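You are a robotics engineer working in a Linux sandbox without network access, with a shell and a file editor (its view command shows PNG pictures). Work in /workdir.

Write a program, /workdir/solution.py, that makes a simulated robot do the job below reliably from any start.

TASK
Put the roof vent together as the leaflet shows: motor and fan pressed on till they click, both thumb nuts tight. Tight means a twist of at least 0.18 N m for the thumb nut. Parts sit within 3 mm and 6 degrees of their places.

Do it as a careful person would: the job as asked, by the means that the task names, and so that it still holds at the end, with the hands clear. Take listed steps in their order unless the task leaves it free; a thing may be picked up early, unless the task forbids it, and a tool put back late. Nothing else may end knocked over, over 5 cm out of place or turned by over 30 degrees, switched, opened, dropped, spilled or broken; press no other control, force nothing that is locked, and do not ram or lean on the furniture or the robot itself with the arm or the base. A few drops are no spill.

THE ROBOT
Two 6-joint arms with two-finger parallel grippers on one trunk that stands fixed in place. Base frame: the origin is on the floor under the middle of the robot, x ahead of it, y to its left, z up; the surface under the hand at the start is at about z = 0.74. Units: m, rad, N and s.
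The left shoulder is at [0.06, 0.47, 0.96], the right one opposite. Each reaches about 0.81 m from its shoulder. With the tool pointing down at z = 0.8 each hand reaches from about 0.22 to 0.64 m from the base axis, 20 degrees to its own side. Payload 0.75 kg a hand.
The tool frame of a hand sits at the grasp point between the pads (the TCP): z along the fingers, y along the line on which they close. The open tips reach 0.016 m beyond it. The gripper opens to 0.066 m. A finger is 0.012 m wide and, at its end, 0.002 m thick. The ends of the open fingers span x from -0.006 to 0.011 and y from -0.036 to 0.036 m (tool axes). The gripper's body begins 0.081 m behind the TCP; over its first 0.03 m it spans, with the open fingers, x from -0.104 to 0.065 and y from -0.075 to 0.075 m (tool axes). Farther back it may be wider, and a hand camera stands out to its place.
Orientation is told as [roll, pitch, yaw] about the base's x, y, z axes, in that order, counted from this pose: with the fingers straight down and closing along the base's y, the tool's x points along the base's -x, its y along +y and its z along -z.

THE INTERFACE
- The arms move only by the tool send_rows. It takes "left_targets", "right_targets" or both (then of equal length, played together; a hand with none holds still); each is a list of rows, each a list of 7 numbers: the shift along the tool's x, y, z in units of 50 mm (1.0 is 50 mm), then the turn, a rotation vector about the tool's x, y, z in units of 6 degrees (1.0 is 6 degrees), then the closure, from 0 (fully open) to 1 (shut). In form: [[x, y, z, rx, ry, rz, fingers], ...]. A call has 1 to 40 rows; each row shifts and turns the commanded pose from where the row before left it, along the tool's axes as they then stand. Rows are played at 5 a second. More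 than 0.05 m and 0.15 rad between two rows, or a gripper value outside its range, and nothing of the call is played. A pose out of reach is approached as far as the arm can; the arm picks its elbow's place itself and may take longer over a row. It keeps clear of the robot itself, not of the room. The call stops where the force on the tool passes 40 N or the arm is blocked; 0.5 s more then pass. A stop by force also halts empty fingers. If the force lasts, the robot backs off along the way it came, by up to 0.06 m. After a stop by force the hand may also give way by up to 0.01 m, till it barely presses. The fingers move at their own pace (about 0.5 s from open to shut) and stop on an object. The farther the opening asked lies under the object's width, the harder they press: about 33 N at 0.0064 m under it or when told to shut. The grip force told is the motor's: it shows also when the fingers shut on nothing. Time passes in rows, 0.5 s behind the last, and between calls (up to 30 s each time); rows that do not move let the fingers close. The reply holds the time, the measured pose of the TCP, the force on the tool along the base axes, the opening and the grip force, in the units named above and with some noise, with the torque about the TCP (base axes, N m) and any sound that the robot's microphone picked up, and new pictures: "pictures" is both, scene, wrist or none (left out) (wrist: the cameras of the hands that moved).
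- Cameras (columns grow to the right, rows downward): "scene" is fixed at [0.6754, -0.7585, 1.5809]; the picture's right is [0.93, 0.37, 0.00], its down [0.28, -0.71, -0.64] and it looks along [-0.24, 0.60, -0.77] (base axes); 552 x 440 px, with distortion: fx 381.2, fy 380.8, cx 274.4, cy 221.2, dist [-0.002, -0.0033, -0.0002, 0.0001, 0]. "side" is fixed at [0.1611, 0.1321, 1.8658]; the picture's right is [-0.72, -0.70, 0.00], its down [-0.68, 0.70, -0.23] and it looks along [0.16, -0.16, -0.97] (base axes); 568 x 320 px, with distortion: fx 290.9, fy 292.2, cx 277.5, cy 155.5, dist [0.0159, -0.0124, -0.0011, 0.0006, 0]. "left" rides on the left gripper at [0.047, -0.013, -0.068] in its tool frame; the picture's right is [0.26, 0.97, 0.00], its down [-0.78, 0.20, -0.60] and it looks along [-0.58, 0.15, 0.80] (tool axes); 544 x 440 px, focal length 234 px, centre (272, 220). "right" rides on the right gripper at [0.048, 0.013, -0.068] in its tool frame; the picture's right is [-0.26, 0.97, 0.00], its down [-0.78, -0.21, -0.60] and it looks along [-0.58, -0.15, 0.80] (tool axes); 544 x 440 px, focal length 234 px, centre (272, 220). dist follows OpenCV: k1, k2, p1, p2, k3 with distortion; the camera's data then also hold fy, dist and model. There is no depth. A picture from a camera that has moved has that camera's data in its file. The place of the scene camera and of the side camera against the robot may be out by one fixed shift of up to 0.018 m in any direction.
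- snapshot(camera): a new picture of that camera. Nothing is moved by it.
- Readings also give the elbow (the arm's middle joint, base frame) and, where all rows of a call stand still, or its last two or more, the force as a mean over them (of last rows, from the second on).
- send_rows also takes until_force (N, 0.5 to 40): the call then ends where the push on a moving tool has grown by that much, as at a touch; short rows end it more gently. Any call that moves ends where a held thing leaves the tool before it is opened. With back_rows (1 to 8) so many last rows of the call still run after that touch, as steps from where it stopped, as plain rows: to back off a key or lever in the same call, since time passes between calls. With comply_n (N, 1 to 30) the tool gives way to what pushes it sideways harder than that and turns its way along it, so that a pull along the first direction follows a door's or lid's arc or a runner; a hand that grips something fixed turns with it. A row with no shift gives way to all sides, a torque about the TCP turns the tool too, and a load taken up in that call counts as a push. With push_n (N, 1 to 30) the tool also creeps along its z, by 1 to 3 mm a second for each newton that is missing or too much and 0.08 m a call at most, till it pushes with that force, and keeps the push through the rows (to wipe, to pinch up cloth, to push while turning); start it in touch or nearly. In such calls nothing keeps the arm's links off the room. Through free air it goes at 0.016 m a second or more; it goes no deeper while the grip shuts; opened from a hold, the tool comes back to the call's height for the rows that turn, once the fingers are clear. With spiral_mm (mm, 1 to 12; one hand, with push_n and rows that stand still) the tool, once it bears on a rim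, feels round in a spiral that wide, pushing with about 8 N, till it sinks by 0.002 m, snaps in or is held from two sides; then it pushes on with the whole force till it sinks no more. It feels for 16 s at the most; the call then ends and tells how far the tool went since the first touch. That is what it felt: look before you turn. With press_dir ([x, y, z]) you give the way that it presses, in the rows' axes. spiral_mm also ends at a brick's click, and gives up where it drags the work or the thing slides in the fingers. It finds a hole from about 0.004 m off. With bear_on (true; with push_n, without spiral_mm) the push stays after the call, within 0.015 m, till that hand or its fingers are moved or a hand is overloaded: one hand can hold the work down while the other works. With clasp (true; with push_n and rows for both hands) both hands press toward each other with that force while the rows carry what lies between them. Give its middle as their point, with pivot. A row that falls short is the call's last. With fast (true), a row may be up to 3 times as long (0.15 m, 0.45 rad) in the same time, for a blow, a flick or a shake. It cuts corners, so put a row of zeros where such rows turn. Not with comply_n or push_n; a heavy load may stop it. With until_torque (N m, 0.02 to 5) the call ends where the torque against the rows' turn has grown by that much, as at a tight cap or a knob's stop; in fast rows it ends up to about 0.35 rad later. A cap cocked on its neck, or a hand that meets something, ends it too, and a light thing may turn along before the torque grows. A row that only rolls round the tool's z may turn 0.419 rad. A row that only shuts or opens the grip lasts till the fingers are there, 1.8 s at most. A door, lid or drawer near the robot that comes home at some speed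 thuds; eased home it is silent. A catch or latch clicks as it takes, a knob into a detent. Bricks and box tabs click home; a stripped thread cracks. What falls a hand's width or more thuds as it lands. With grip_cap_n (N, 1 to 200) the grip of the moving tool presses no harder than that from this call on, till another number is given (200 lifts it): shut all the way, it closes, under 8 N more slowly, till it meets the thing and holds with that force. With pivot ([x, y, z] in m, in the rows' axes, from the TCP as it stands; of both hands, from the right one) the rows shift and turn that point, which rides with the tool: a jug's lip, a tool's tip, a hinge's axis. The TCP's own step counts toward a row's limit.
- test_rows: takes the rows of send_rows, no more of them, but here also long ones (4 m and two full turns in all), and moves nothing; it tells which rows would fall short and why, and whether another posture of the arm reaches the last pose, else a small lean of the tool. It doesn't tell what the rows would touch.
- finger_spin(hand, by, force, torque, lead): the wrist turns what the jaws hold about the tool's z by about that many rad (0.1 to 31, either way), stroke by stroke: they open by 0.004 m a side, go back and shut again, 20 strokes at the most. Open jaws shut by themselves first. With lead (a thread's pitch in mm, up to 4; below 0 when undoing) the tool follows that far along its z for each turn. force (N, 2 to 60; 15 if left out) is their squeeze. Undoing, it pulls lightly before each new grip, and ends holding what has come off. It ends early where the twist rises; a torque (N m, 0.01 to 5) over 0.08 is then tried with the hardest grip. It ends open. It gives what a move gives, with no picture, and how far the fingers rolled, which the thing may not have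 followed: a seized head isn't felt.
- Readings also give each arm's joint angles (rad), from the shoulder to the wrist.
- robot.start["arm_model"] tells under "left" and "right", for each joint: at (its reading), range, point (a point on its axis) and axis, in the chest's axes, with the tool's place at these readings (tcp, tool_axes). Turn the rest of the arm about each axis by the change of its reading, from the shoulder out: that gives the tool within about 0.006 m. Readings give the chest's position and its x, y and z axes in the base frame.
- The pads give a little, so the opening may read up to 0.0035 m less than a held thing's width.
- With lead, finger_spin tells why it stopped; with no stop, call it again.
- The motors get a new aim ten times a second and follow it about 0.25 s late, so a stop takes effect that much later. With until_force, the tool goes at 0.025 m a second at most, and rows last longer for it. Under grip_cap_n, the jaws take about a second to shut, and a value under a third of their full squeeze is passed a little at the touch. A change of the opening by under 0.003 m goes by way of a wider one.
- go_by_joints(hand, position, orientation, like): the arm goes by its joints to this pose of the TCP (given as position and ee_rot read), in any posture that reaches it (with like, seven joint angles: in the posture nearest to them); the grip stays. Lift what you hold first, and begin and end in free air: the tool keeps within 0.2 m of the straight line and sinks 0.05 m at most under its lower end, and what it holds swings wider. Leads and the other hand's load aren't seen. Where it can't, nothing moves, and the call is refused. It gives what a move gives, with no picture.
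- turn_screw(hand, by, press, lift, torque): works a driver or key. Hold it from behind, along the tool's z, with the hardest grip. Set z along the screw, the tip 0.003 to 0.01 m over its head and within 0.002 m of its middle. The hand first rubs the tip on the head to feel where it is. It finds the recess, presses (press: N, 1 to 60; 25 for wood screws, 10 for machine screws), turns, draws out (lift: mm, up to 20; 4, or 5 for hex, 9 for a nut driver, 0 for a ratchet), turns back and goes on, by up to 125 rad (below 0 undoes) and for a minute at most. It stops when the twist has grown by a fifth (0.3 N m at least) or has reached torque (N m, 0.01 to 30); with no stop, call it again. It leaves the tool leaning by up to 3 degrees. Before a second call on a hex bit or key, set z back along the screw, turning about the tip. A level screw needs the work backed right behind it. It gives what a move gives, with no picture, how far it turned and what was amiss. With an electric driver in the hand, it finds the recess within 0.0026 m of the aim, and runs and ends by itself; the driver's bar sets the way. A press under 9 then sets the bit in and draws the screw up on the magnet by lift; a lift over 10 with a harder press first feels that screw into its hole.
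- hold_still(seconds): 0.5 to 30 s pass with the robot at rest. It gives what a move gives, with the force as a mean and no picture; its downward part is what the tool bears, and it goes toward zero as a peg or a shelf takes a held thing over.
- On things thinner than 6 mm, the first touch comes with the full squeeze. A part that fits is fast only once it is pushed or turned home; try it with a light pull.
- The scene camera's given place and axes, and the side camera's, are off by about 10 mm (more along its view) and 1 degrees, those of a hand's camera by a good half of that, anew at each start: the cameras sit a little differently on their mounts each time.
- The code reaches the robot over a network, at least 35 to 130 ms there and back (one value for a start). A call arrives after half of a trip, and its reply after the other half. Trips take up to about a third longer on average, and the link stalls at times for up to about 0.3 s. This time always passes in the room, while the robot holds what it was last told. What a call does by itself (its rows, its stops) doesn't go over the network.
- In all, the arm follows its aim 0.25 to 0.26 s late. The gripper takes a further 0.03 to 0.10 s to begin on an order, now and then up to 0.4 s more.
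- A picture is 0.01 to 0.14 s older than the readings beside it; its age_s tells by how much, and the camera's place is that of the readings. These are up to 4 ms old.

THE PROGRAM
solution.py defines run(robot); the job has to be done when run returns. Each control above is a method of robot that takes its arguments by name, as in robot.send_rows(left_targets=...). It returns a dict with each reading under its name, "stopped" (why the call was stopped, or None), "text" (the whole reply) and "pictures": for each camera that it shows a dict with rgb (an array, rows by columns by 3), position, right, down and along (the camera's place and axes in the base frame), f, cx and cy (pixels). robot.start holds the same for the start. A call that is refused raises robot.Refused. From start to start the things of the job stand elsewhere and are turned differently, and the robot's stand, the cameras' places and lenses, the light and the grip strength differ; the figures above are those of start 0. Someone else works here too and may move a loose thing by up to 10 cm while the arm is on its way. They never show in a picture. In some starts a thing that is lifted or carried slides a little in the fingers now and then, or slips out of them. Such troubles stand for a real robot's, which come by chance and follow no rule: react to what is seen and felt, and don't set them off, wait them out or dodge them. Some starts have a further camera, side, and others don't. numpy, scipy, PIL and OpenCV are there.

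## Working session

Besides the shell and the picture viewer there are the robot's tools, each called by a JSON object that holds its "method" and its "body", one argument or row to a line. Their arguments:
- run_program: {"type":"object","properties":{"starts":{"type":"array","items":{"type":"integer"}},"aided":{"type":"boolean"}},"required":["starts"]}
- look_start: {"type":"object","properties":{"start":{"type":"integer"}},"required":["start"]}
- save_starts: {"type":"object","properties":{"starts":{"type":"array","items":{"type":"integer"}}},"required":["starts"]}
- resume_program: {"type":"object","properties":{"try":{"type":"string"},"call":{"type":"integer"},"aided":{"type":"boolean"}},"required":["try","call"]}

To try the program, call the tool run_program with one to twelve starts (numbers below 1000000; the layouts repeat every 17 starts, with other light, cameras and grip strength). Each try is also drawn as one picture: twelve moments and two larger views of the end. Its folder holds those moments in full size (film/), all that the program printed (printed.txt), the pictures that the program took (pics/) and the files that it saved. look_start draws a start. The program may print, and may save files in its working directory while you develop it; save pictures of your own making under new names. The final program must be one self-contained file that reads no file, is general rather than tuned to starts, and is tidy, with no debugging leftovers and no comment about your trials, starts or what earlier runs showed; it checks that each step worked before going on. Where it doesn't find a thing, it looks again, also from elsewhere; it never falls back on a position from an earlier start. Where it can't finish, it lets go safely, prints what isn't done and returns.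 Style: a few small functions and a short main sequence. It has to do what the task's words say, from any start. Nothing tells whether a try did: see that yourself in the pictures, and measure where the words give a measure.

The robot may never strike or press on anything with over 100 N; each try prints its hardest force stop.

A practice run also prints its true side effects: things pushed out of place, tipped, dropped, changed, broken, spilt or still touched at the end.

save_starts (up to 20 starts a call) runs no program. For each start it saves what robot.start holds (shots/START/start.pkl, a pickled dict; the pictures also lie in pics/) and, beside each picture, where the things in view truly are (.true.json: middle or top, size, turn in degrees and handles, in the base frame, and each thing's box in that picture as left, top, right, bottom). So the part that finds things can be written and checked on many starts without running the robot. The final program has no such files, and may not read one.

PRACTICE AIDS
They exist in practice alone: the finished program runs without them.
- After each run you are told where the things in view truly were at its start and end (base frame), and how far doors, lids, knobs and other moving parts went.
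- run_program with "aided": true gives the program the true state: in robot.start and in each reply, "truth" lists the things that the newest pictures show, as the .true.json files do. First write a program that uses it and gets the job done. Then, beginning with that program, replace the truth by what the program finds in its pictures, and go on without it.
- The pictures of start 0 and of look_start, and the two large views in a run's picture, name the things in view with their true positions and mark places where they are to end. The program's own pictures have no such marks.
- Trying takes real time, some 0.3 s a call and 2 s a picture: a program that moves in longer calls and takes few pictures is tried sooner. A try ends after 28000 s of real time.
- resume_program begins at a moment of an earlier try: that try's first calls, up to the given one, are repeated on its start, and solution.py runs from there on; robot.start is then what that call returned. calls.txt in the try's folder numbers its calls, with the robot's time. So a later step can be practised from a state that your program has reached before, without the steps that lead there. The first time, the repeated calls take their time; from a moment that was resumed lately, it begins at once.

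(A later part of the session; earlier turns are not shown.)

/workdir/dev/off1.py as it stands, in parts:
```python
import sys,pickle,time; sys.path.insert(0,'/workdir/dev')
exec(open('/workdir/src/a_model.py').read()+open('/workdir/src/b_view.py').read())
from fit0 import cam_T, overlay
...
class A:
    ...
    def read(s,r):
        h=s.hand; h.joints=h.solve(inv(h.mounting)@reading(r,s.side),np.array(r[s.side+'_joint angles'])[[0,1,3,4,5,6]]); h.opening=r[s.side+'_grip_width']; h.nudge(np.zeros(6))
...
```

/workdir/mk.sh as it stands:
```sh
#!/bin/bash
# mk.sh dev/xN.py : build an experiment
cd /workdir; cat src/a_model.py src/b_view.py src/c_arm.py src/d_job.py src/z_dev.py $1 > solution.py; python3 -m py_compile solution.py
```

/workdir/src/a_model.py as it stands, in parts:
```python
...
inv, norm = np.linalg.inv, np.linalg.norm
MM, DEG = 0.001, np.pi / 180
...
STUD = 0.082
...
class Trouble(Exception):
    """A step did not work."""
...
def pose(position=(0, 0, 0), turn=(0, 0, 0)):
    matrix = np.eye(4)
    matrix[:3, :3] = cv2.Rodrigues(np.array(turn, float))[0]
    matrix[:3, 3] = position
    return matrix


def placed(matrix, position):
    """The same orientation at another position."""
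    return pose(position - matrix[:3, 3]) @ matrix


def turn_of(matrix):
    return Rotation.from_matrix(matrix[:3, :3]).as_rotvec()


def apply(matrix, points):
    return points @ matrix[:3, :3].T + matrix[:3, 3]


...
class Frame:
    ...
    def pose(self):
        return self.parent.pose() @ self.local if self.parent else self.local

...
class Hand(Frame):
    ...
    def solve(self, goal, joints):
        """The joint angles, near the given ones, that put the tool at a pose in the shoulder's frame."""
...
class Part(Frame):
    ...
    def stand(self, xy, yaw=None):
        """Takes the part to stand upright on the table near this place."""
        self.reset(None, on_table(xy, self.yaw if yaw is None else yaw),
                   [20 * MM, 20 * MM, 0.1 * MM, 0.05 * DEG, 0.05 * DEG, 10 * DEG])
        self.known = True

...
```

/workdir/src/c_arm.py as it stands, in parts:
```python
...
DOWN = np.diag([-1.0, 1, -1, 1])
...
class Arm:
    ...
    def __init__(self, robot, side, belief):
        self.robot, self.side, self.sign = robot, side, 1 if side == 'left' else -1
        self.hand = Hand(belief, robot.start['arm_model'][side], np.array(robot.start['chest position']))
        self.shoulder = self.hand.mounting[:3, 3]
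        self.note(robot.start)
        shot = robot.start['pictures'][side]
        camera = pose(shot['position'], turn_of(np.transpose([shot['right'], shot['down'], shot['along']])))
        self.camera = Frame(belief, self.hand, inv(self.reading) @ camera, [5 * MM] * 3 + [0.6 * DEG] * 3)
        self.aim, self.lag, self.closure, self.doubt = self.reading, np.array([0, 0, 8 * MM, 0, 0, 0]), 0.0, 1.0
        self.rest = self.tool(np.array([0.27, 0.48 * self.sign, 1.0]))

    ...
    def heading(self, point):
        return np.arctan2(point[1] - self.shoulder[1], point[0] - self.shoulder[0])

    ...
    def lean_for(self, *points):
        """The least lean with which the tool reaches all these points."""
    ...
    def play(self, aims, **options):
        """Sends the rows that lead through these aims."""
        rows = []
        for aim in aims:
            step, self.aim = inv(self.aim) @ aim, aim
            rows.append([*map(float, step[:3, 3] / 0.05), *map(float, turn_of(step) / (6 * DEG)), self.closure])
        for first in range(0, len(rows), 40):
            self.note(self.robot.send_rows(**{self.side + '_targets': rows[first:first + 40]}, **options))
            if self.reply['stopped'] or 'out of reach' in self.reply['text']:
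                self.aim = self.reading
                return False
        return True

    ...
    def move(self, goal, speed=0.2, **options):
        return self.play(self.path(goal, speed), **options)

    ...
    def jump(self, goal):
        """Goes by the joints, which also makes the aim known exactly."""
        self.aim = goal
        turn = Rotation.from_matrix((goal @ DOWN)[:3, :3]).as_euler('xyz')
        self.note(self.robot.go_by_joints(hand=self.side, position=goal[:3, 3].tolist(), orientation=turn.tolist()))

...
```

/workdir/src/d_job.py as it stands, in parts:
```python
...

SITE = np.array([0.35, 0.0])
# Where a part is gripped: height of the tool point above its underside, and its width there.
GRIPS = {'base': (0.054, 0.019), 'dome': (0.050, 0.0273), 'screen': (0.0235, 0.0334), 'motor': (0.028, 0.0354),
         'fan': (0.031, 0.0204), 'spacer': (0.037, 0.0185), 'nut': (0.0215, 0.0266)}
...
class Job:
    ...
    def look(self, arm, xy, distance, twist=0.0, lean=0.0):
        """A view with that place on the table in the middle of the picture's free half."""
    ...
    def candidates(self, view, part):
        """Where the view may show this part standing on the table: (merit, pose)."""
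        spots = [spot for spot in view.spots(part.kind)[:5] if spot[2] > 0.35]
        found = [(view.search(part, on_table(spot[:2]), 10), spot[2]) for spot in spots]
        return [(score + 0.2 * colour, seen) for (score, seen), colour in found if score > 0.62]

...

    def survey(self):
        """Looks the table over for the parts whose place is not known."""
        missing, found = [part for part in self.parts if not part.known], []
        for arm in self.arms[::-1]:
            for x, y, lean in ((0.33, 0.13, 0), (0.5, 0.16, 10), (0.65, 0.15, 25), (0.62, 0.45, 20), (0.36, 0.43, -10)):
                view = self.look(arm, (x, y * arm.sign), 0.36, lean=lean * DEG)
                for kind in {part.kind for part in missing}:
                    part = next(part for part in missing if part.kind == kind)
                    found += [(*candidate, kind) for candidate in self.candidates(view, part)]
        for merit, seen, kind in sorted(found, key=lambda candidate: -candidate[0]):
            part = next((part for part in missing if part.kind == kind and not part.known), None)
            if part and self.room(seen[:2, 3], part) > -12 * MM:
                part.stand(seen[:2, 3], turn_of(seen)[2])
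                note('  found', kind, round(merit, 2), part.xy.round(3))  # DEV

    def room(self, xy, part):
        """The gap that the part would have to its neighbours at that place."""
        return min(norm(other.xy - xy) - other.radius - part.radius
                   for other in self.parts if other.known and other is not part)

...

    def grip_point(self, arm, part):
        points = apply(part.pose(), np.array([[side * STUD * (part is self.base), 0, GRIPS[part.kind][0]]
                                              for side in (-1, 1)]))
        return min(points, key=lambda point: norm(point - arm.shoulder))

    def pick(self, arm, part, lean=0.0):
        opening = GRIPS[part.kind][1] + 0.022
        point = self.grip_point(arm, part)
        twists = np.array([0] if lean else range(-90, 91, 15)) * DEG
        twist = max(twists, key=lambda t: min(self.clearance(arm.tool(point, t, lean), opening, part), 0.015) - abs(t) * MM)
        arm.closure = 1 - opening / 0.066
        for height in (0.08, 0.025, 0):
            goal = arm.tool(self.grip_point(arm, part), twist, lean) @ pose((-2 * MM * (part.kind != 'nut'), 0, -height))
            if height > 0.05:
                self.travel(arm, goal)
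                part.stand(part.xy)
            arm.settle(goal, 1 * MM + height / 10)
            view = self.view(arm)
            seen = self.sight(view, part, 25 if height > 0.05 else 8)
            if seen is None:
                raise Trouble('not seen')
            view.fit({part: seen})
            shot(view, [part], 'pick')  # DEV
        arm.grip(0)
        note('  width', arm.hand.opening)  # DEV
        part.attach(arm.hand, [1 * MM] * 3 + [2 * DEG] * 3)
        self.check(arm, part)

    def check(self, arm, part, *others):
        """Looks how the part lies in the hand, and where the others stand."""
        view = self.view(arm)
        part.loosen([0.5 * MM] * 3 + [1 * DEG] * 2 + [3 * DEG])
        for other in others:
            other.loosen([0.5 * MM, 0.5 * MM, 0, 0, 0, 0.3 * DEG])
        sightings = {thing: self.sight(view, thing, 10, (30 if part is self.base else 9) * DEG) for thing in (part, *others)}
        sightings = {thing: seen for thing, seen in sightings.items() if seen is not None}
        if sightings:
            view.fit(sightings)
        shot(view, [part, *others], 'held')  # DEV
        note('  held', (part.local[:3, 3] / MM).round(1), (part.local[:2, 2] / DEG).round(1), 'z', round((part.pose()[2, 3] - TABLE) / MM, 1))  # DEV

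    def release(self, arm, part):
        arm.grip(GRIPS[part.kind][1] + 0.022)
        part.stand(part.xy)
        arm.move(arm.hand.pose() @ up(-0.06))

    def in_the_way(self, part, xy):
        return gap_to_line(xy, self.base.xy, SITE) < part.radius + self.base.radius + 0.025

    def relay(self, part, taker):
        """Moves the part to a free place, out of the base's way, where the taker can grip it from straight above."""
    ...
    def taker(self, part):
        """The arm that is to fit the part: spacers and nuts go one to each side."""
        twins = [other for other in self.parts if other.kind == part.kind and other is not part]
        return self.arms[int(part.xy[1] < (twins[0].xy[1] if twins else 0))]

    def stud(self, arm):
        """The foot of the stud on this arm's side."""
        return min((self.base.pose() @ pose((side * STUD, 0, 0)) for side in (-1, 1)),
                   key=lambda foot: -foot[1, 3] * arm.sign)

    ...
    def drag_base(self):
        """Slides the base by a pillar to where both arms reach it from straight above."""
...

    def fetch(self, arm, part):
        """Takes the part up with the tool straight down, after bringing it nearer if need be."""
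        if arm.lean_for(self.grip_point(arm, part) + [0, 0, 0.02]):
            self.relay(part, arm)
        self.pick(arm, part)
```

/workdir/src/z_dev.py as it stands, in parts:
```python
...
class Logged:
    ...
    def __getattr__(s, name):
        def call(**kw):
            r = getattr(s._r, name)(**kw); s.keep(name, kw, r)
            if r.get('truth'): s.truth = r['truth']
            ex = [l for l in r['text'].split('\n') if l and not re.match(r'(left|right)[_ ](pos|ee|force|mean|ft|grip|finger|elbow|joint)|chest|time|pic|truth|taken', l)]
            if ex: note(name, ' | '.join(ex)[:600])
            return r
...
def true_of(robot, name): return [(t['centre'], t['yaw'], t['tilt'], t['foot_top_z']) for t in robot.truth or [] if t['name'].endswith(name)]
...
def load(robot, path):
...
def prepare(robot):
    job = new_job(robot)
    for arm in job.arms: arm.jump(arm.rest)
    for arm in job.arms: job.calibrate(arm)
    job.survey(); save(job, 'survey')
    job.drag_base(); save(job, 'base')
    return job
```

View /workdir/runs/013_start2/o174_held_screen.jpg

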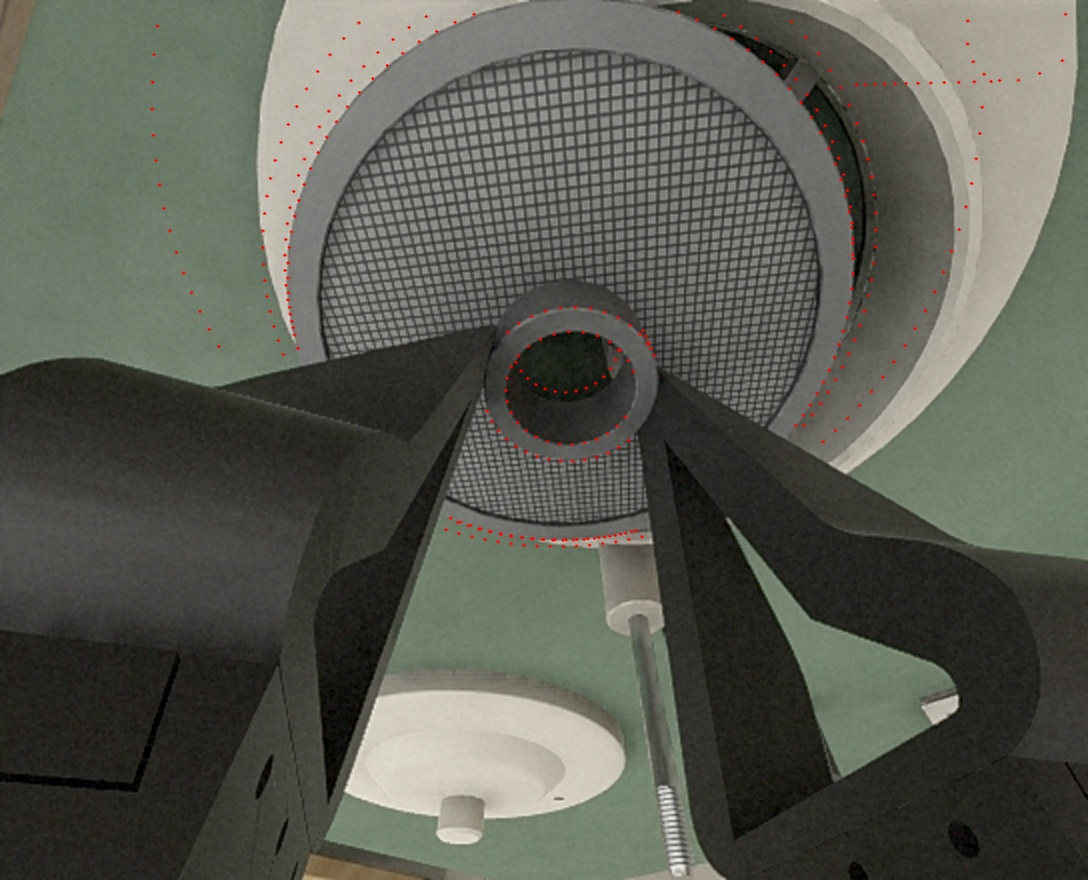

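View /workdir/runs/013_start2/o163_held_screen.jpg

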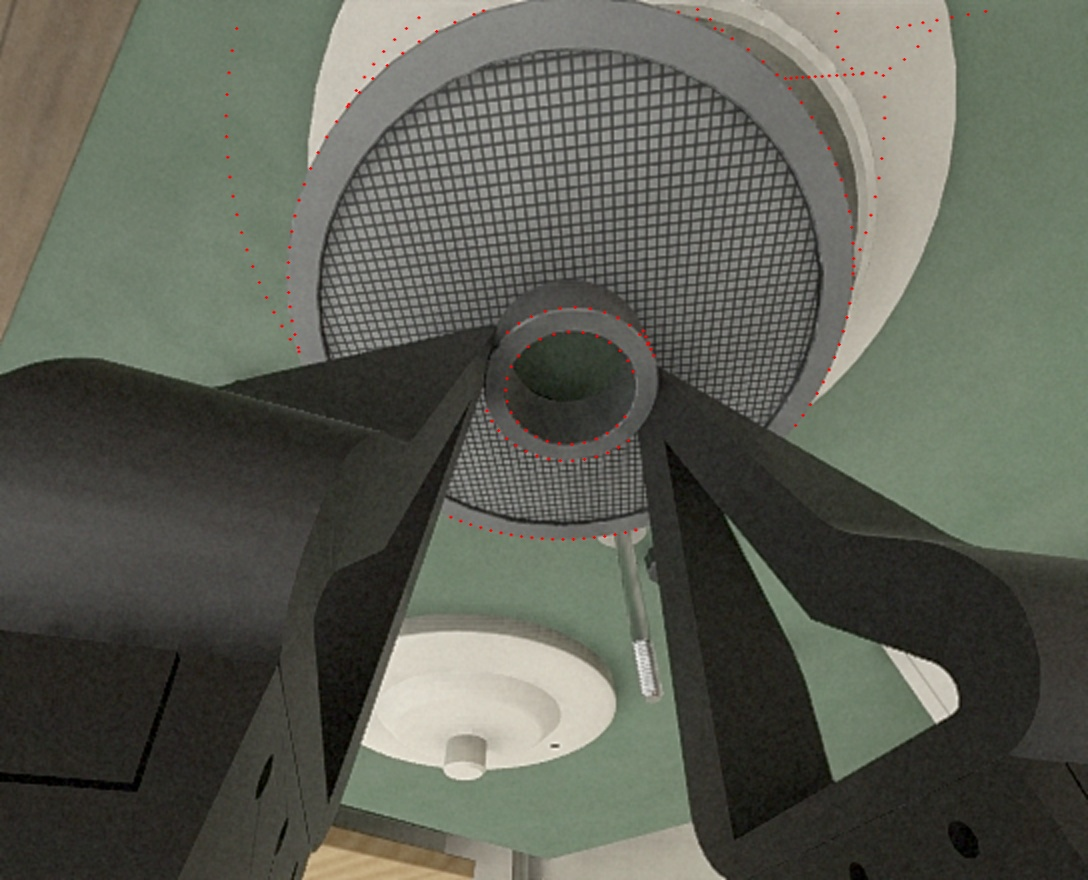

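```bash
cd /workdir && grep -v "stops so far" runs/013_start2/notes.txt | awk -F'[# ]' '$2>=100 && $2<=140' | grep -v settle | cut -c1-200; cat dev/mont.py; cd runs/013_start2; python3 - <<'E'
import cv2,numpy as np
fs=['o122_pick_base','o126_held_base','o128_held_base','o132_held_base','o134_held_base','o138_held_base']
ims=[cv2.resize(cv2.imread(f+'.jpg'),None,fx=.5,fy=.5,interpolation=cv2.INTER_AREA) for f in fs]
cv2.imwrite('/workdir/view/m.jpg',np.vstack([np.hstack(ims[:3]),np.hstack(ims[3:])]))
E
```

```text
#108   sight base 0.85 [0.3 0.6]
#113   sight base 0.82 [ 0. -0.]
#122   sight base 0.82 [0. 0.]
#123   width 0.0184
#124   sight base 0.79 [ 0. -0.]
#124   held [-37.7 -71.5  53.2] [0.5 0.1] z -0.2
#126   sight base 0.73 [-8.1  5.6]
#126   held [451.3  70.7 739.9] [-0.2  0.1] z -0.1
#126   drag [0.451 0.071] 93 [4.8, 1.0, -0.1]
#128   sight base 0.77 [-7.1 -0.2]
#128   held [438.8  55.8 739.9] [-0.2 -0.1] z -0.1
#128   drag [0.439 0.056] 96 [5.3, 1.7, 2.4]
#130   sight base 0.79 [-6.5 -2.8]
#130   held [426.8  42.3 740. ] [-0.1 -0.4] z 0.0
#130   drag [0.427 0.042] 80 [6.4, 0.8, 3.5]
#132   sight base 0.74 [-3.   3.7]
#132   held [406.3  30.9 740. ] [-0.2 -0.1] z -0.0
#132   drag [0.406 0.031] 76 [5.6, -0.3, 1.7]
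#134   sight base 0.75 [-2.   3.1]
#134   held [383.   16.1 740. ] [-0.1 -0.2] z 0.0
#134   drag [0.383 0.016] 82 [4.0, 0.1, 1.2]
#136   sight base 0.74 [ 5.3 -3.9]
#136   held [359.7   8.8 740.2] [-0.1 -0.3] z 0.2
#136   drag [0.36  0.009] 114 [-1.0, 2.9, -0.2]
#138   sight base 0.29 [12.1 13.9]
#138   held [343.5 -10.  740. ] [0. 0.] z 0.0
#138   drag [ 0.344 -0.01 ] 89 [1.2, -3.6, 0.0]
#140 SAVED base
import sys, cv2, numpy as np
def mont(ims, out, cols=3, scale=1.0, labels=None):
    ims=[cv2.imread(i) if isinstance(i,str) else i for i in ims]
    if scale!=1: ims=[cv2.resize(i,None,fx=scale,fy=scale,interpolation=cv2.INTER_AREA if scale<1 else cv2.INTER_CUBIC) for i in ims]
    H=max(i.shape[0] for i in ims); W=max(i.shape[1] for i in ims)
    cs=[]
    for k,i in enumerate(ims):
        c=np.zeros((H,W,3),np.uint8); c[:i.shape[0],:i.shape[1]]=i
        if labels: cv2.putText(c,str(labels[k]),(4,16),0,0.5,(0,255,255),1)
        cs.append(c)
    while len(cs)%cols: cs.append(np.zeros((H,W,3),np.uint8))
    cv2.imwrite(out,np.vstack([np.hstack(cs[i:i+cols]) for i in range(0,len(cs),cols)]))
if __name__=='__main__':
    out,cols,scale=sys.argv[1],int(sys.argv[2]),float(sys.argv[3]); f=sys.argv[4:]
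    mont(f,out,cols,scale,[x.split('/')[-1][:-4] for x in f])
```

View /workdir/view/m.jpg

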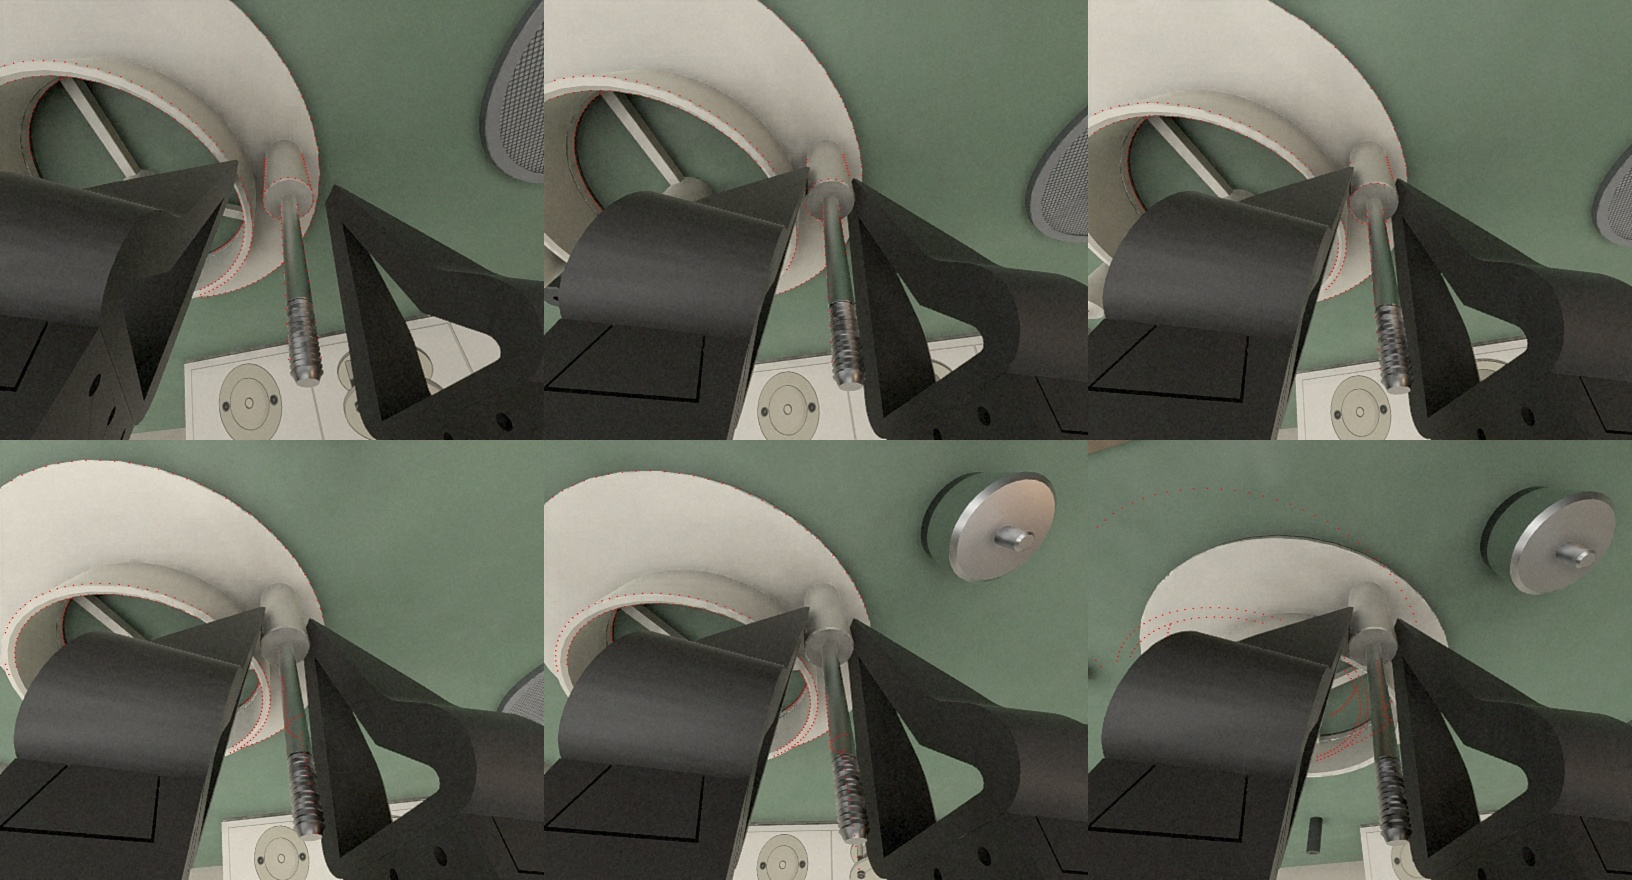

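```bash
cd /workdir && cat > dev/j1.py <<'E'
import sys,pickle,numpy as np
src=''.join(open('/workdir/src/'+f).read() for f in ('a_model.py','b_view.py','c_arm.py','d_job.py'))
def note(*a):pass
exec(src)
np.set_printoptions(suppress=True,linewidth=200,precision=2)
def replay(path):
    L=pickle.load(open(path,'rb'))
    class R: start=L[0][2]
    job=Job(R); out=[]
    for k,(name,kw,r) in enumerate(L[1:],1):
        for a in job.arms:
            moved=False
            if name=='go_by_joints' and kw['hand']==a.side:
                a.aim=pose(kw['position'],Rotation.from_euler('xyz',kw['orientation']).as_rotvec())@DOWN; moved=True
            for row in kw.get(a.side+'_targets',[]):
                a.aim=a.aim@pose(np.array(row[:3])*.05,np.array(row[3:6])*6*DEG); moved=True
            a.note(r)
            if moved:
                if r['stopped'] or 'out of reach' in r['text']: a.aim=a.reading
                h=a.hand; qc=h.solve(inv(h.mounting)@a.aim,h.joints)
                out.append(dict(k=k,side=a.side,q=h.joints.copy(),qc=qc,aim=a.aim,read=a.reading,n=len(kw.get(a.side+'_targets',[])),t=r['time_s'],F=r[a.side+'_force'],arm=a))
    return out
if __name__=='__main__':
    o=replay(sys.argv[1]); lo,hi=int(sys.argv[2]),int(sys.argv[3]); prev={}
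    for e in o:
        p=prev.get(e['side'],e); prev[e['side']]=e
        if lo<=e['k']<=hi: print(e['k'],e['side'][0],e['n'],'dqc',(e['qc']-p['qc'])/DEG,'dq',(e['q']-p['q'])/DEG,'e',(e['qc']-e['q'])/DEG, (e['read'][:3,3]*1e3).round(0) if len(sys.argv)>4 else '')
E
python3 dev/j1.py runs/013_start2/log.pkl 124 174 p
```

```text
124 l 1 dqc [ 0.  0. -0.  0.  0. -0.] dq [ 0.01  0.05 -0.1  -0.    0.1   0.01] e [ 0.28 -0.98 -0.57 -0.03 -0.2  -0.16] [484. 168. 794.]
125 l 5 dqc [ 5.36 -3.39  6.43 -0.15 -2.66 11.63] dq [ 2.88 -2.91  5.73 -1.06 -3.09 11.21] e [ 2.75 -1.46  0.13  0.88  0.22  0.27] [459. 159. 794.]
126 l 1 dqc [-0. -0.  0. -0. -0.  0.] dq [ 1.14 -0.16  0.32  0.44 -0.08  0.24] e [ 1.61 -1.3  -0.19  0.45  0.3   0.03] [451. 151. 794.]
127 l 3 dqc [ 3.26 -0.63  1.27 -0.78 -0.72  1.08] dq [ 2.18 -0.47  0.93 -1.41 -0.32  1.65] e [ 2.69 -1.45  0.15  1.08 -0.1  -0.54] [439. 142. 793.]
128 l 1 dqc [-0. -0.  0. -0. -0.  0.] dq [ 0.85 -0.08  0.21  0.39 -0.21  0.08] e [ 1.84 -1.37 -0.06  0.69  0.11 -0.63] [433. 136. 793.]
129 l 2 dqc [ 2.59 -0.22  0.55 -0.96 -0.41 -1.62] dq [ 1.72 -0.45  0.88 -0.8  -0.53 -1.62] e [ 2.71 -1.15 -0.39  0.54  0.24 -0.64] [423. 128. 793.]
130 l 1 dqc [-0. -0.  0. -0. -0.  0.] dq [ 0.95  0.02 -0.03  0.29  0.08 -0.17] e [ 1.76 -1.17 -0.36  0.25  0.16 -0.47] [416. 121. 793.]
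131 l 4 dqc [ 4.78 -2.39  4.69 -0.39 -2.15 16.15] dq [ 4.08 -2.25  4.4  -0.84 -2.1  15.49] e [ 2.47 -1.3  -0.07  0.69  0.11  0.19] [383. 109. 793.]
132 l 1 dqc [-0. -0.  0. -0. -0.  0.] dq [ 0.72 -0.12  0.23  0.31 -0.12  0.21] e [ 1.75 -1.18 -0.3   0.38  0.23 -0.02] [378. 105. 793.]
133 l 5 dqc [ 5.87 -0.7   1.22 -0.58  0.2  21.03] dq [ 5.68 -0.43  0.93 -0.78  0.26 20.82] e [ 1.94 -1.46 -0.02  0.59  0.17  0.19] [338.  81. 792.]
134 l 1 dqc [ 0.  0. -0.  0.  0. -0.] dq [ 0.66 -0.06  0.04  0.34 -0.04  0.19] e [ 1.28 -1.4  -0.06  0.25  0.21  0.  ] [333.  77. 793.]
135 l 3 dqc [ 4.44  0.62 -1.1  -0.57  0.9  13.55] dq [ 5.16 -0.04 -0.12 -0.41  0.77 13.75] e [ 0.56 -0.74 -1.04  0.09  0.34 -0.19] [297.  56. 794.]
136 l 1 dqc [-0.  0. -0.  0.  0. -0.] dq [ 0.02 -0.    0.    0.01 -0.    0.14] e [ 0.53 -0.74 -1.04  0.08  0.34 -0.33] [297.  56. 794.]
137 l 5 dqc [ -2.84  -1.64   3.09  -1.15  -2.97 -25.97] dq [ -1.27  -0.91   1.98  -0.39  -3.13 -25.66] e [-1.04 -1.47  0.07 -0.68  0.5  -0.64] [307.  61. 792.]
138 l 1 dqc [ 0.  0. -0.  0.  0.  0.] dq [-0.04  0.02 -0.04 -0.11  0.09 -0.26] e [-1.   -1.5   0.11 -0.57  0.41 -0.38] [308.  62. 792.]
139 l 2 dqc [ 0.  0. -0. -0.  0.  0.] dq [-0.65 -0.01  0.49 -0.56 -0.14  0.02] e [-0.35 -1.49 -0.37 -0.    0.55 -0.4 ] [312.  68. 790.]
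140 l 2 dqc [ 1.   -5.12 -3.2  -0.4   8.33  0.11] dq [ 0.28 -4.64 -2.36 -0.27  8.38 -0.16] e [ 0.37 -1.97 -1.22 -0.12  0.5  -0.12] [310.  69. 840.]
141 l 2 dqc [-0.2  -2.78 -4.27 -0.33  8.39 -0.75] dq [ 0.03 -2.99 -3.85 -0.39  7.99 -0.57] e [ 0.14 -1.76 -1.64 -0.06  0.91 -0.3 ] [311.  71. 883.]
142 l 8 dqc [-41.26  -3.05   5.2    5.69  -3.47 -35.19] dq [-41.14  -3.85   4.7    5.45  -3.08 -35.41] e [ 0.02 -0.96 -1.14  0.17  0.52 -0.07] [497. 320. 892.]
143 l 2 dqc [ 0.02  3.97  3.84  0.04 -7.8  -0.07] dq [ 0.06  3.78  2.76  0.24 -7.52 -0.07] e [-0.02 -0.77 -0.06 -0.03  0.24 -0.07] [501. 318. 848.]
144 l 1 dqc [ 0. -0.  0.  0. -0. -0.] dq [-0.    0.05  0.03  0.   -0.07 -0.01] e [-0.02 -0.82 -0.09 -0.04  0.32 -0.06] [501. 318. 848.]
145 l 1 dqc [-0. -0.  0.  0. -0. -0.] dq [-0.01  0.02  0.07  0.   -0.09 -0.01] e [-0.01 -0.84 -0.15 -0.04  0.41 -0.05] [501. 318. 848.]
146 l 3 dqc [ 0.11  5.03  2.75 -0.24 -8.    0.27] dq [-0.01  4.72  2.94 -0.1  -8.   -0.1 ] e [ 0.11 -0.53 -0.34 -0.18  0.4   0.32] [499. 320. 796.]
147 l 1 dqc [-0.32  0.34  0.6  -0.24 -0.55  0.07] dq [ 0.03  0.39  0.37 -0.25 -0.34  0.05] e [-0.24 -0.58 -0.1  -0.17  0.19  0.35] [497. 322. 792.]
148 l 1 dqc [ 0. -0.  0.  0. -0.  0.] dq [-0.01  0.    0.04  0.   -0.04 -0.01] e [-0.23 -0.59 -0.14 -0.17  0.24  0.36] [497. 322. 791.]
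149 l 2 dqc [ 0.05  2.83  0.5  -0.07 -3.41 -0.02] dq [-0.01  3.15  0.01 -0.07 -2.76  0.19] e [-0.17 -0.91  0.35 -0.17 -0.41  0.14] [497. 322. 766.]
150 l 1 dqc [-0.25 -0.02  0.13 -0.15 -0.07  0.04] dq [ 0.    0.05  0.22  0.01 -0.27 -0.02] e [-0.42 -0.98  0.26 -0.34 -0.21  0.2 ] [496. 322. 765.]
151 l 1 dqc [-0.25 -0.06 -0.08 -0.15  0.17  0.04] dq [-0.37  0.    0.42 -0.06 -0.6   0.04] e [-0.3  -1.04 -0.24 -0.43  0.55  0.2 ] [496. 326. 763.]
152 l 1 dqc [ 0.09 -0.1  -0.38 -0.13  0.58  0.22] dq [-0.03  0.01  0.02 -0.37  0.49  0.11] e [-0.17 -1.14 -0.64 -0.19  0.64  0.31] [495. 328. 763.]
153 l 1 dqc [ 0.18  0.03 -0.67  0.01  0.53  0.25] dq [ 0.02 -0.07 -0.05 -0.14  0.69  0.25] e [-0.   -1.04 -1.26 -0.04  0.48  0.32] [493. 328. 764.]
154 l 1 dqc [ 0.19  0.25 -0.92  0.07  0.33  0.17] dq [-0.05  0.06 -1.34  0.01  0.76  0.31] e [ 0.24 -0.84 -0.83  0.01  0.05  0.18] [499. 327. 768.]
155 l 1 dqc [ 0.24  0.02  0.61  0.06 -0.75  0.08] dq [ 0.21 -0.    0.01 -0.02 -0.58  0.09] e [ 0.27 -0.81 -0.23  0.09 -0.13  0.17] [501. 324. 768.]
156 l 1 dqc [ 0.05 -0.12  0.89  0.07 -0.66 -0.06] dq [ 0.07  0.05  0.63  0.17 -0.8  -0.07] e [ 0.25 -0.97  0.02 -0.01  0.01  0.18] [499. 324. 766.]
157 l 1 dqc [-0. -0.  0.  0. -0. -0.] dq [ 0.02  0.    0.05  0.   -0.05  0.02] e [ 0.23 -0.97 -0.02 -0.01  0.06  0.16] [499. 324. 765.]
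158 l 2 dqc [-0. -0.  0.  0. -0. -0.] dq [ 0.01 -0.06  0.25  0.01 -0.08  0.11] e [ 0.22 -0.91 -0.27 -0.02  0.14  0.05] [498. 324. 765.]
159 l 1 dqc [ 0.  0. -0. -0.  0.  0.] dq [0. 0. 0. 0. 0. 0.] e [ 0.22 -0.91 -0.27 -0.02  0.14  0.05] [498. 324. 765.]
160 l 4 dqc [  0.08 -13.13  -6.05   0.06  19.05   0.18] dq [  0.   -12.26  -4.95  -0.08  18.81   0.28] e [ 0.3  -1.78 -1.37  0.11  0.38 -0.05] [492. 325. 886.]
161 l 10 dqc [ 39.7   24.   -42.4   -0.32  19.04  -0.56] dq [ 40.01  22.97 -42.91  -0.03  19.34  -0.48] e [-0.   -0.76 -0.86 -0.18  0.08 -0.12] [354.  -9. 896.]
162 l 2 dqc [  0.02   2.53   7.53  -0.01 -10.06   0.12] dq [ 0.05  2.52  6.36 -0.19 -9.46  0.03] e [-0.03 -0.74  0.3  -0.01 -0.53 -0.03] [355. -10. 838.]
163 l 1 dqc [-0. -0.  0.  0. -0. -0.] dq [-0.02  0.16 -0.15  0.   -0.01  0.03] e [-0.   -0.9   0.45 -0.01 -0.52 -0.06] [356. -11. 837.]
164 l 2 dqc [-0.04  1.53  1.57  0.13 -3.15 -0.05] dq [ 0.01  1.42  1.81  0.04 -3.23 -0.03] e [-0.05 -0.79  0.2   0.08 -0.43 -0.08] [355. -10. 814.]
165 l 1 dqc [ 0. -0.  0. -0. -0. -0.] dq [-0.01 -0.    0.06  0.   -0.06 -0.01] e [-0.04 -0.79  0.14  0.08 -0.37 -0.07] [355. -10. 814.]
166 l 1 dqc [ 0.04  0.43  0.37 -0.09 -0.83  0.07] dq [-0.02  0.18  0.74  0.06 -1.32 -0.1 ] e [ 0.01 -0.54 -0.23 -0.08  0.12  0.1 ] [356. -10. 808.]
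167 l 1 dqc [-0.03 -0.24  0.69  0.29 -0.36 -0.09] dq [ 0.05  0.    0.69  0.08 -0.42  0.12] e [-0.07 -0.78 -0.23  0.14  0.18 -0.11] [354.  -9. 805.]
168 l 1 dqc [-0.09 -0.07 -0.26  0.26  0.32 -0.18] dq [-0.03  0.1   0.13  0.13 -0.   -0.07] e [-0.13 -0.94 -0.63  0.27  0.5  -0.23] [353.  -8. 803.]
169 l 1 dqc [-0.09 -0.01 -0.66  0.21  0.57 -0.16] dq [-0.03 -0.07  0.1   0.31  0.36 -0.1 ] e [-0.19 -0.89 -1.39  0.16  0.7  -0.29] [352.  -8. 803.]
170 l 1 dqc [-0.13  0.3  -1.23  0.08  0.66 -0.17] dq [-0.02 -0.01 -1.04 -0.02  1.06 -0.07] e [-0.3  -0.58 -1.57  0.27  0.31 -0.39] [353.  -9. 808.]
171 l 1 dqc [-0.11  0.26 -0.2   0.09 -0.32 -0.13] dq [-0.13  0.36 -0.76  0.1   0.06 -0.16] e [-0.27 -0.68 -1.01  0.26 -0.07 -0.37] [355. -10. 809.]
172 l 1 dqc [-0.01 -0.28  0.89  0.05 -0.74 -0.03] dq [-0.04 -0.01  0.4   0.11 -1.07 -0.24] e [-0.25 -0.95 -0.52  0.19  0.26 -0.16] [356. -12. 807.]
173 l 1 dqc [-0.   -0.64  1.25  0.   -0.46  0.06] dq [ 0.03 -0.22  1.28 -0.1  -0.83  0.01] e [-0.28 -1.38 -0.56  0.29  0.63 -0.11] [354.  -9. 803.]
174 l 1 dqc [ 0.  0. -0. -0.  0.  0.] dq [-0.05 -0.01  0.02  0.12 -0.01 -0.09] e [-0.22 -1.37 -0.58  0.17  0.64 -0.02] [354.  -9. 803.]
```

```bash
cd /workdir && python3 - <<'E'
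s=open('src/d_job.py').read()
a=s.index("    def survey(self):"); b=s.index("    def room(")
s=s[:a]+'''    def survey(self, near=None):
        """Looks for the parts whose place is not known: round a place, if one is given, then all over the table."""
        missing, found = [part for part in self.parts if not part.known], []
        looks = [(arm, (x, y * arm.sign), 0, lean) for arm in self.arms[::-1] for x, y, lean in SWEEP]
        if near is not None:
            arm = self.arms[int(near[1] < 0)]
            looks = [(arm, near, twist, 10) for twist in (0, 50, -50)] + looks
        for count, (arm, xy, twist, lean) in enumerate(looks, 1):
            view = self.look(arm, xy, 0.33 if near is xy else 0.36, twist * DEG, lean * DEG)
            for part in {part.kind: part for part in missing if not part.known}.values():
                found += [(*candidate, part.kind) for candidate in self.candidates(view, part)]
            needed = 0 if count == len(looks) else 0.82 if near is not None else np.inf
            for merit, seen, kind in sorted(found, key=lambda candidate: -candidate[0]):
                part = next((part for part in missing if part.kind == kind and not part.known), None)
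                if part and merit > needed and self.room(seen[:2, 3], part) > -12 * MM:
                    part.stand(seen[:2, 3], turn_of(seen)[2])
                    note('  found', kind, round(merit, 2), part.xy.round(3), round(part.yaw / DEG))  # DEV
            if all(part.known for part in missing):
                return
        raise Trouble('not to be seen: ' + ', '.join(part.kind for part in missing if not part.known))

    def find(self, part):
        part.known = False
        self.survey(part.xy)

'''+s[b:]
s=s.replace('''SITE = np.array([0.35, 0.0])
''','''SITE = np.array([0.34, 0.0])
# Places on an arm's side of the table that its camera looks at, each with the tool's lean in degrees.
SWEEP = ((0.33, 0.13, 0), (0.5, 0.16, 10), (0.65, 0.15, 25), (0.62, 0.45, 20), (0.36, 0.43, -10))
''')
a=s.index("    def grip_point("); b=s.index("    def pick(")
s=s[:a]+'''    def grip_point(self, part, side=0):
        """Where the part is gripped; the base has a pillar on each side for it."""
        return apply(part.pose(), np.array([side * STUD, 0, GRIPS[part.kind][0]]))

'''+s[b:]
s=s.replace("def pick(self, arm, part, lean=0.0):","def pick(self, arm, part, lean=0.0, side=0):").replace("self.grip_point(arm, part)","self.grip_point(part, side)",2).replace("self.grip_point(arm, part)","self.grip_point(part)")
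a=s.index("    def stud(self"); b=s.index("    def fetch(")
s=s[:a]+'''    def side(self, arm):
        """Which of the base's two pillars is on this arm's side."""
        return 1 if np.sin(self.base.yaw) * arm.sign > 0 else -1

    def base_is_handy(self):
        """Whether each arm reaches the middle of the base and its own stud from straight above."""
        points = [(arm, apply(self.base.pose(), np.array([side * STUD, 0, 0.16])))
                  for arm in self.arms for side in (0, self.side(arm))]
        return not any(arm.lean_for(point) for arm, point in points)

    def walk_base(self):
        """Slides the base, by one pillar and the other in turn, to where both arms reach it."""
        base = self.base
        for _ in range(12):
            for part in self.parts[1:]:
                if self.in_the_way(part, part.xy):
                    self.relay(part, self.taker(part))
            if self.base_is_handy():
                return
            ways = {self.side(arm): SITE + [0, STUD * arm.sign] - self.grip_point(base, self.side(arm))[:2]
                    for arm in self.arms}
            side = max(ways, key=lambda side: norm(ways[side]))
            way = np.r_[ways[side] * min(1, 0.12 / norm(ways[side])), 0]
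            start = self.grip_point(base, side)
            leans = {arm: arm.lean_for(start + [0, 0, 0.03], start + way) for arm in self.arms}
            arm = min(leans, key=lambda arm: leans[arm] + 0.01 * norm(start - arm.shoulder))
            note('walk', arm.side, side, base.xy.round(3), round(base.yaw / DEG), way.round(3), round(leans[arm] / DEG))  # DEV
            self.pick(arm, base, leans[arm], side)
            arm.move(placed(pose(turn=(0, 0, arm.heading(start + way) - arm.heading(start))) @ arm.hand.pose(),
                            arm.hand.pose()[:3, 3] + way), 0.06)
            arm.play([arm.aim] * 5)
            self.release(arm, base)
            self.find(base)
        raise Trouble('the base would not come within reach')

'''+s[b:]
s=s.replace("+ self.base.radius + 0.025","+ self.base.radius + 0.03")
s=s.replace("10, (30 if part is self.base else 9) * DEG)","10)")
open('src/d_job.py','w').write(s)
z=open('src/z_dev.py').read()
z=z.replace("job.drag_base()","job.walk_base()").replace("chest|time|pic","stops so far|chest|time|pic")
open('src/z_dev.py','w').write(z)
E
cat > dev/x4.py <<'E'

def main(robot):
    job = prepare(robot)
    note(true_of(robot, 'base'))
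E
./mk.sh dev/x4.py; grep -n "grip_point" src/d_job.py
```

```text
147:    def grip_point(self, part, side=0):
153:        point = self.grip_point(part, side)
158:            goal = arm.tool(self.grip_point(part, side), twist, lean) @ pose((-2 * MM * (part.kind != 'nut'), 0, -height))
204:                    lean = arm.lean_for(point, self.grip_point(part) + [0, 0, 0.03])
241:            ways = {self.side(arm): SITE + [0, STUD * arm.sign] - self.grip_point(base, self.side(arm))[:2]
245:            start = self.grip_point(base, side)
259:        if arm.lean_for(self.grip_point(part) + [0, 0, 0.02]):
```

{"method": "run_program", "body": {
  "starts": [2,5],
  "aided": true
}}

```text
start 2: the program ran to its end; ended at 236 s after 163 calls; force stops 11, the hardest at 109 N; side effects: none; picture: runs/014_start2/film.png
truly, at the start (base frame, m): vent base middle [0.474, 0.087, 0.794], turned 84.0 degrees; fly screen middle [0.496, 0.324, 0.749], turned -87.0 degrees; vent dome middle [0.544, -0.27, 0.765], turned 6.0 degrees; spacer middle [0.635, -0.077, 0.76], turned 35.0 degrees; spacer middle [0.339, -0.252, 0.76], turned -79.0 degrees; fan motor middle [0.273, 0.093, 0.76], turned -155.0 degrees; fan middle [0.345, 0.409, 0.753], turned -160.0 degrees; thumb nut middle [0.508, -0.069, 0.747], turned 5.0 degrees; thumb nut middle [0.343, -0.09, 0.747], turned 164.0 degrees
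truly, at the end (base frame, m): vent base middle [0.393, -0.008, 0.794], turned 123.0 degrees; fly screen middle [0.496, 0.324, 0.749], turned -87.0 degrees; vent dome middle [0.544, -0.27, 0.765], turned 6.0 degrees; spacer middle [0.635, -0.077, 0.76], turned 35.0 degrees; spacer middle [0.339, -0.252, 0.76], turned -79.0 degrees; fan motor middle [0.292, 0.156, 0.76], turned -149.0 degrees; fan middle [0.345, 0.409, 0.753], turned -160.0 degrees; thumb nut middle [0.507, -0.069, 0.747], turned 5.0 degrees; thumb nut middle [0.291, -0.141, 0.747], turned 166.0 degrees; leaflet middle [0.77, 0.192, 0.873], turned -89.0 degrees
saved survey at call 50
in prepare
    job.walk_base(); save(job, 'base')
    ~~~~~~~~~~~~~^^
  File "solution.py", line 761, in walk_base
    self.pick(arm, base, leans[arm], side)
    ~~~~~~~~~^^^^^^^^^^^^^^^^^^^^^^^^^^^^^
  File "solution.py", line 678, in pick
    raise Trouble('not seen')
<run_path>.Trouble: not seen

start 5: the program ran to its end; ended at 94 s after 56 calls; force stops 0; side effects: none; picture: runs/014_start5/film.png
truly, at the start (base frame, m): vent base middle [0.519, -0.019, 0.794], turned -165.0 degrees; fly screen middle [0.438, 0.193, 0.749], turned -88.0 degrees; vent dome middle [0.457, -0.359, 0.765], turned 1.0 degrees; spacer middle [0.296, 0.159, 0.76], turned 115.0 degrees; spacer middle [0.287, -0.288, 0.76], turned -175.0 degrees; fan motor middle [0.337, 0.033, 0.76], turned 142.0 degrees; fan middle [0.384, 0.355, 0.753], turned 59.0 degrees; thumb nut middle [0.356, -0.093, 0.747], turned -136.0 degrees; thumb nut middle [0.315, -0.146, 0.747], turned -150.0 degrees
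truly, at the end (base frame, m): vent base middle [0.519, -0.019, 0.794], turned -165.0 degrees; fly screen middle [0.438, 0.193, 0.749], turned -88.0 degrees; vent dome middle [0.457, -0.359, 0.765], turned 1.0 degrees; spacer middle [0.296, 0.159, 0.76], turned 115.0 degrees; spacer middle [0.287, -0.288, 0.76], turned -175.0 degrees; fan motor middle [0.41, 0.096, 0.76], turned 140.0 degrees; fan middle [0.384, 0.355, 0.753], turned 59.0 degrees; thumb nut middle [0.356, -0.093, 0.747], turned -136.0 degrees; thumb nut middle [0.315, -0.146, 0.747], turned -150.0 degrees; leaflet middle [0.782, 0.003, 0.873], turned -83.0 degrees
saved survey at call 49
e 750, in walk_base
    self.relay(part, self.taker(part))
    ~~~~~~~~~~^^^^^^^^^^^^^^^^^^^^^^^^
  File "solution.py", line 721, in relay
    self.pick(arm, part, lean)
    ~~~~~~~~~^^^^^^^^^^^^^^^^^
  File "solution.py", line 678, in pick
    raise Trouble('not seen')
<run_path>.Trouble: not seen
```

```bash
cd /workdir && awk -F'[# ]' '$2>=100' runs/014_start2/notes.txt | grep -v "settle" | cut -c1-260 | head -50; tail -12 runs/014_start5/notes.txt | cut -c1-200
```

```text
#102   sight base 0.85 [0.3 0.6]
#104   sight base 0.81 [-0.2 -0.5]
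#109   sight base 0.82 [0. 0.]
#110   width 0.0184
#111   sight base 0.8 [-1.3  0.8]
#111   held [-39.5 -71.2  52.4] [ 0.2 -0.1] z -0.4
#117   found base 0.94 [0.41  0.038] -74
#117 relay nut [ 0.505 -0.066] [0.29 0.24] left 36
#121   sight nut 0.69 [ 0.8 -0.6]
#130   sight nut 0.65 [0. 0.]
#135 send_rows stopped in row 1 (left hand): the force on the tool passed its limit at 45 N (the readings are from after the stop); the commanded pose is now the measured one
#137 send_rows stopped in row 1 (left hand): the force on the tool passed its limit at 40 N (the readings are from after the stop); the commanded pose is now the measured one
#139 send_rows stopped in row 1 (left hand): the force on the tool passed its limit at 40 N (the readings are from after the stop); the commanded pose is now the measured one
#139   sight nut 0.65 [0. 0.]
#140   width 0.0
#141   sight nut 0.63 [0. 0.]
#141   held [26.1  3.5 24.9] [-36.7  -1.9] z -0.2
#145 send_rows left hand out of reach, approached as far as the arm can: row 5 (row 5: joint 6 at its end (1 is at the shoulder); short by 0.012 m and 0.035 rad) | stopped in row 5 (left hand): the force on the tool passed its limit at 109 N (the readings are 
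#146   sight nut 0.18 [ 7.1 -8.6]
#146   held [26.1  3.5 24.9] [-36.7  -1.9] z -15.6
#147 send_rows stopped in row 7 (left hand): the force on the tool passed its limit at 47 N (the readings are from after the stop); the commanded pose is now the measured one
#148 send_rows stopped in row 7 (left hand): the force on the tool passed its limit at 50 N (the readings are from after the stop); the commanded pose is now the measured one
#149 send_rows stopped in row 7 (left hand): the force on the tool passed its limit at 45 N (the readings are from after the stop) (hand on the robot's body); the commanded pose is now the measured one
#150 send_rows stopped in row 7 (left hand): the force on the tool passed its limit at 48 N (the readings are from after the stop) (hand on the robot's body); the commanded pose is now the measured one
#151 send_rows left hand out of reach, approached as far as the arm can: row 3 (row 3: the arm would meet the robot's body; short by 0.002 m and 0.105 rad)
#152 send_rows stopped in row 27 (left hand): the force on the tool passed its limit at 40 N (the readings are from after the stop); the commanded pose is now the measured one
#153 send_rows stopped in row 24 (left hand): the force on the tool passed its limit at 48 N (the readings are from after the stop); the commanded pose is now the measured one
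#154 send_rows left hand out of reach, approached as far as the arm can: row 5 (row 5: the arm would meet the robot's body; short by 0.002 m and 0.07 rad) | the left wrist leant on something, up to 4 N
#155 send_rows left hand out of reach, approached as far as the arm can: row 1 (row 1: the arm would meet the robot's body; short by 0.004 m and 0.07 rad)
#156 send_rows the left wrist leant on something, up to 4 N | stopped in row 1 (left hand): the force on the tool passed its limit at 52 N (the readings are from after the stop); the commanded pose is now the measured one
#157 send_rows left hand out of reach, approached as far as the arm can: row 1 (row 1: the arm would meet the robot's body; short by 0.005 m and 0.017 rad) | the left wrist leant on something, up to 7 N
#157 walk right 1 [0.41  0.038] -74 [-0.092 -0.041  0.   ] 0
#158 send_rows the left wrist leant on something, up to 9 N
#163   sight base 0.35 [ 23.8 -11.5]
#163 Traceback (most recent call last):
<run_path>.Trouble: not seen
    job.walk_base(); save(job, 'base')
    ~~~~~~~~~~~~~^^
  File "solution.py", line 750, in walk_base
    self.relay(part, self.taker(part))
    ~~~~~~~~~~^^^^^^^^^^^^^^^^^^^^^^^^
  File "solution.py", line 721, in relay
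    self.pick(arm, part, lean)
    ~~~~~~~~~^^^^^^^^^^^^^^^^^
  File "solution.py", line 678, in pick
    raise Trouble('not seen')
<run_path>.Trouble: not seen
```

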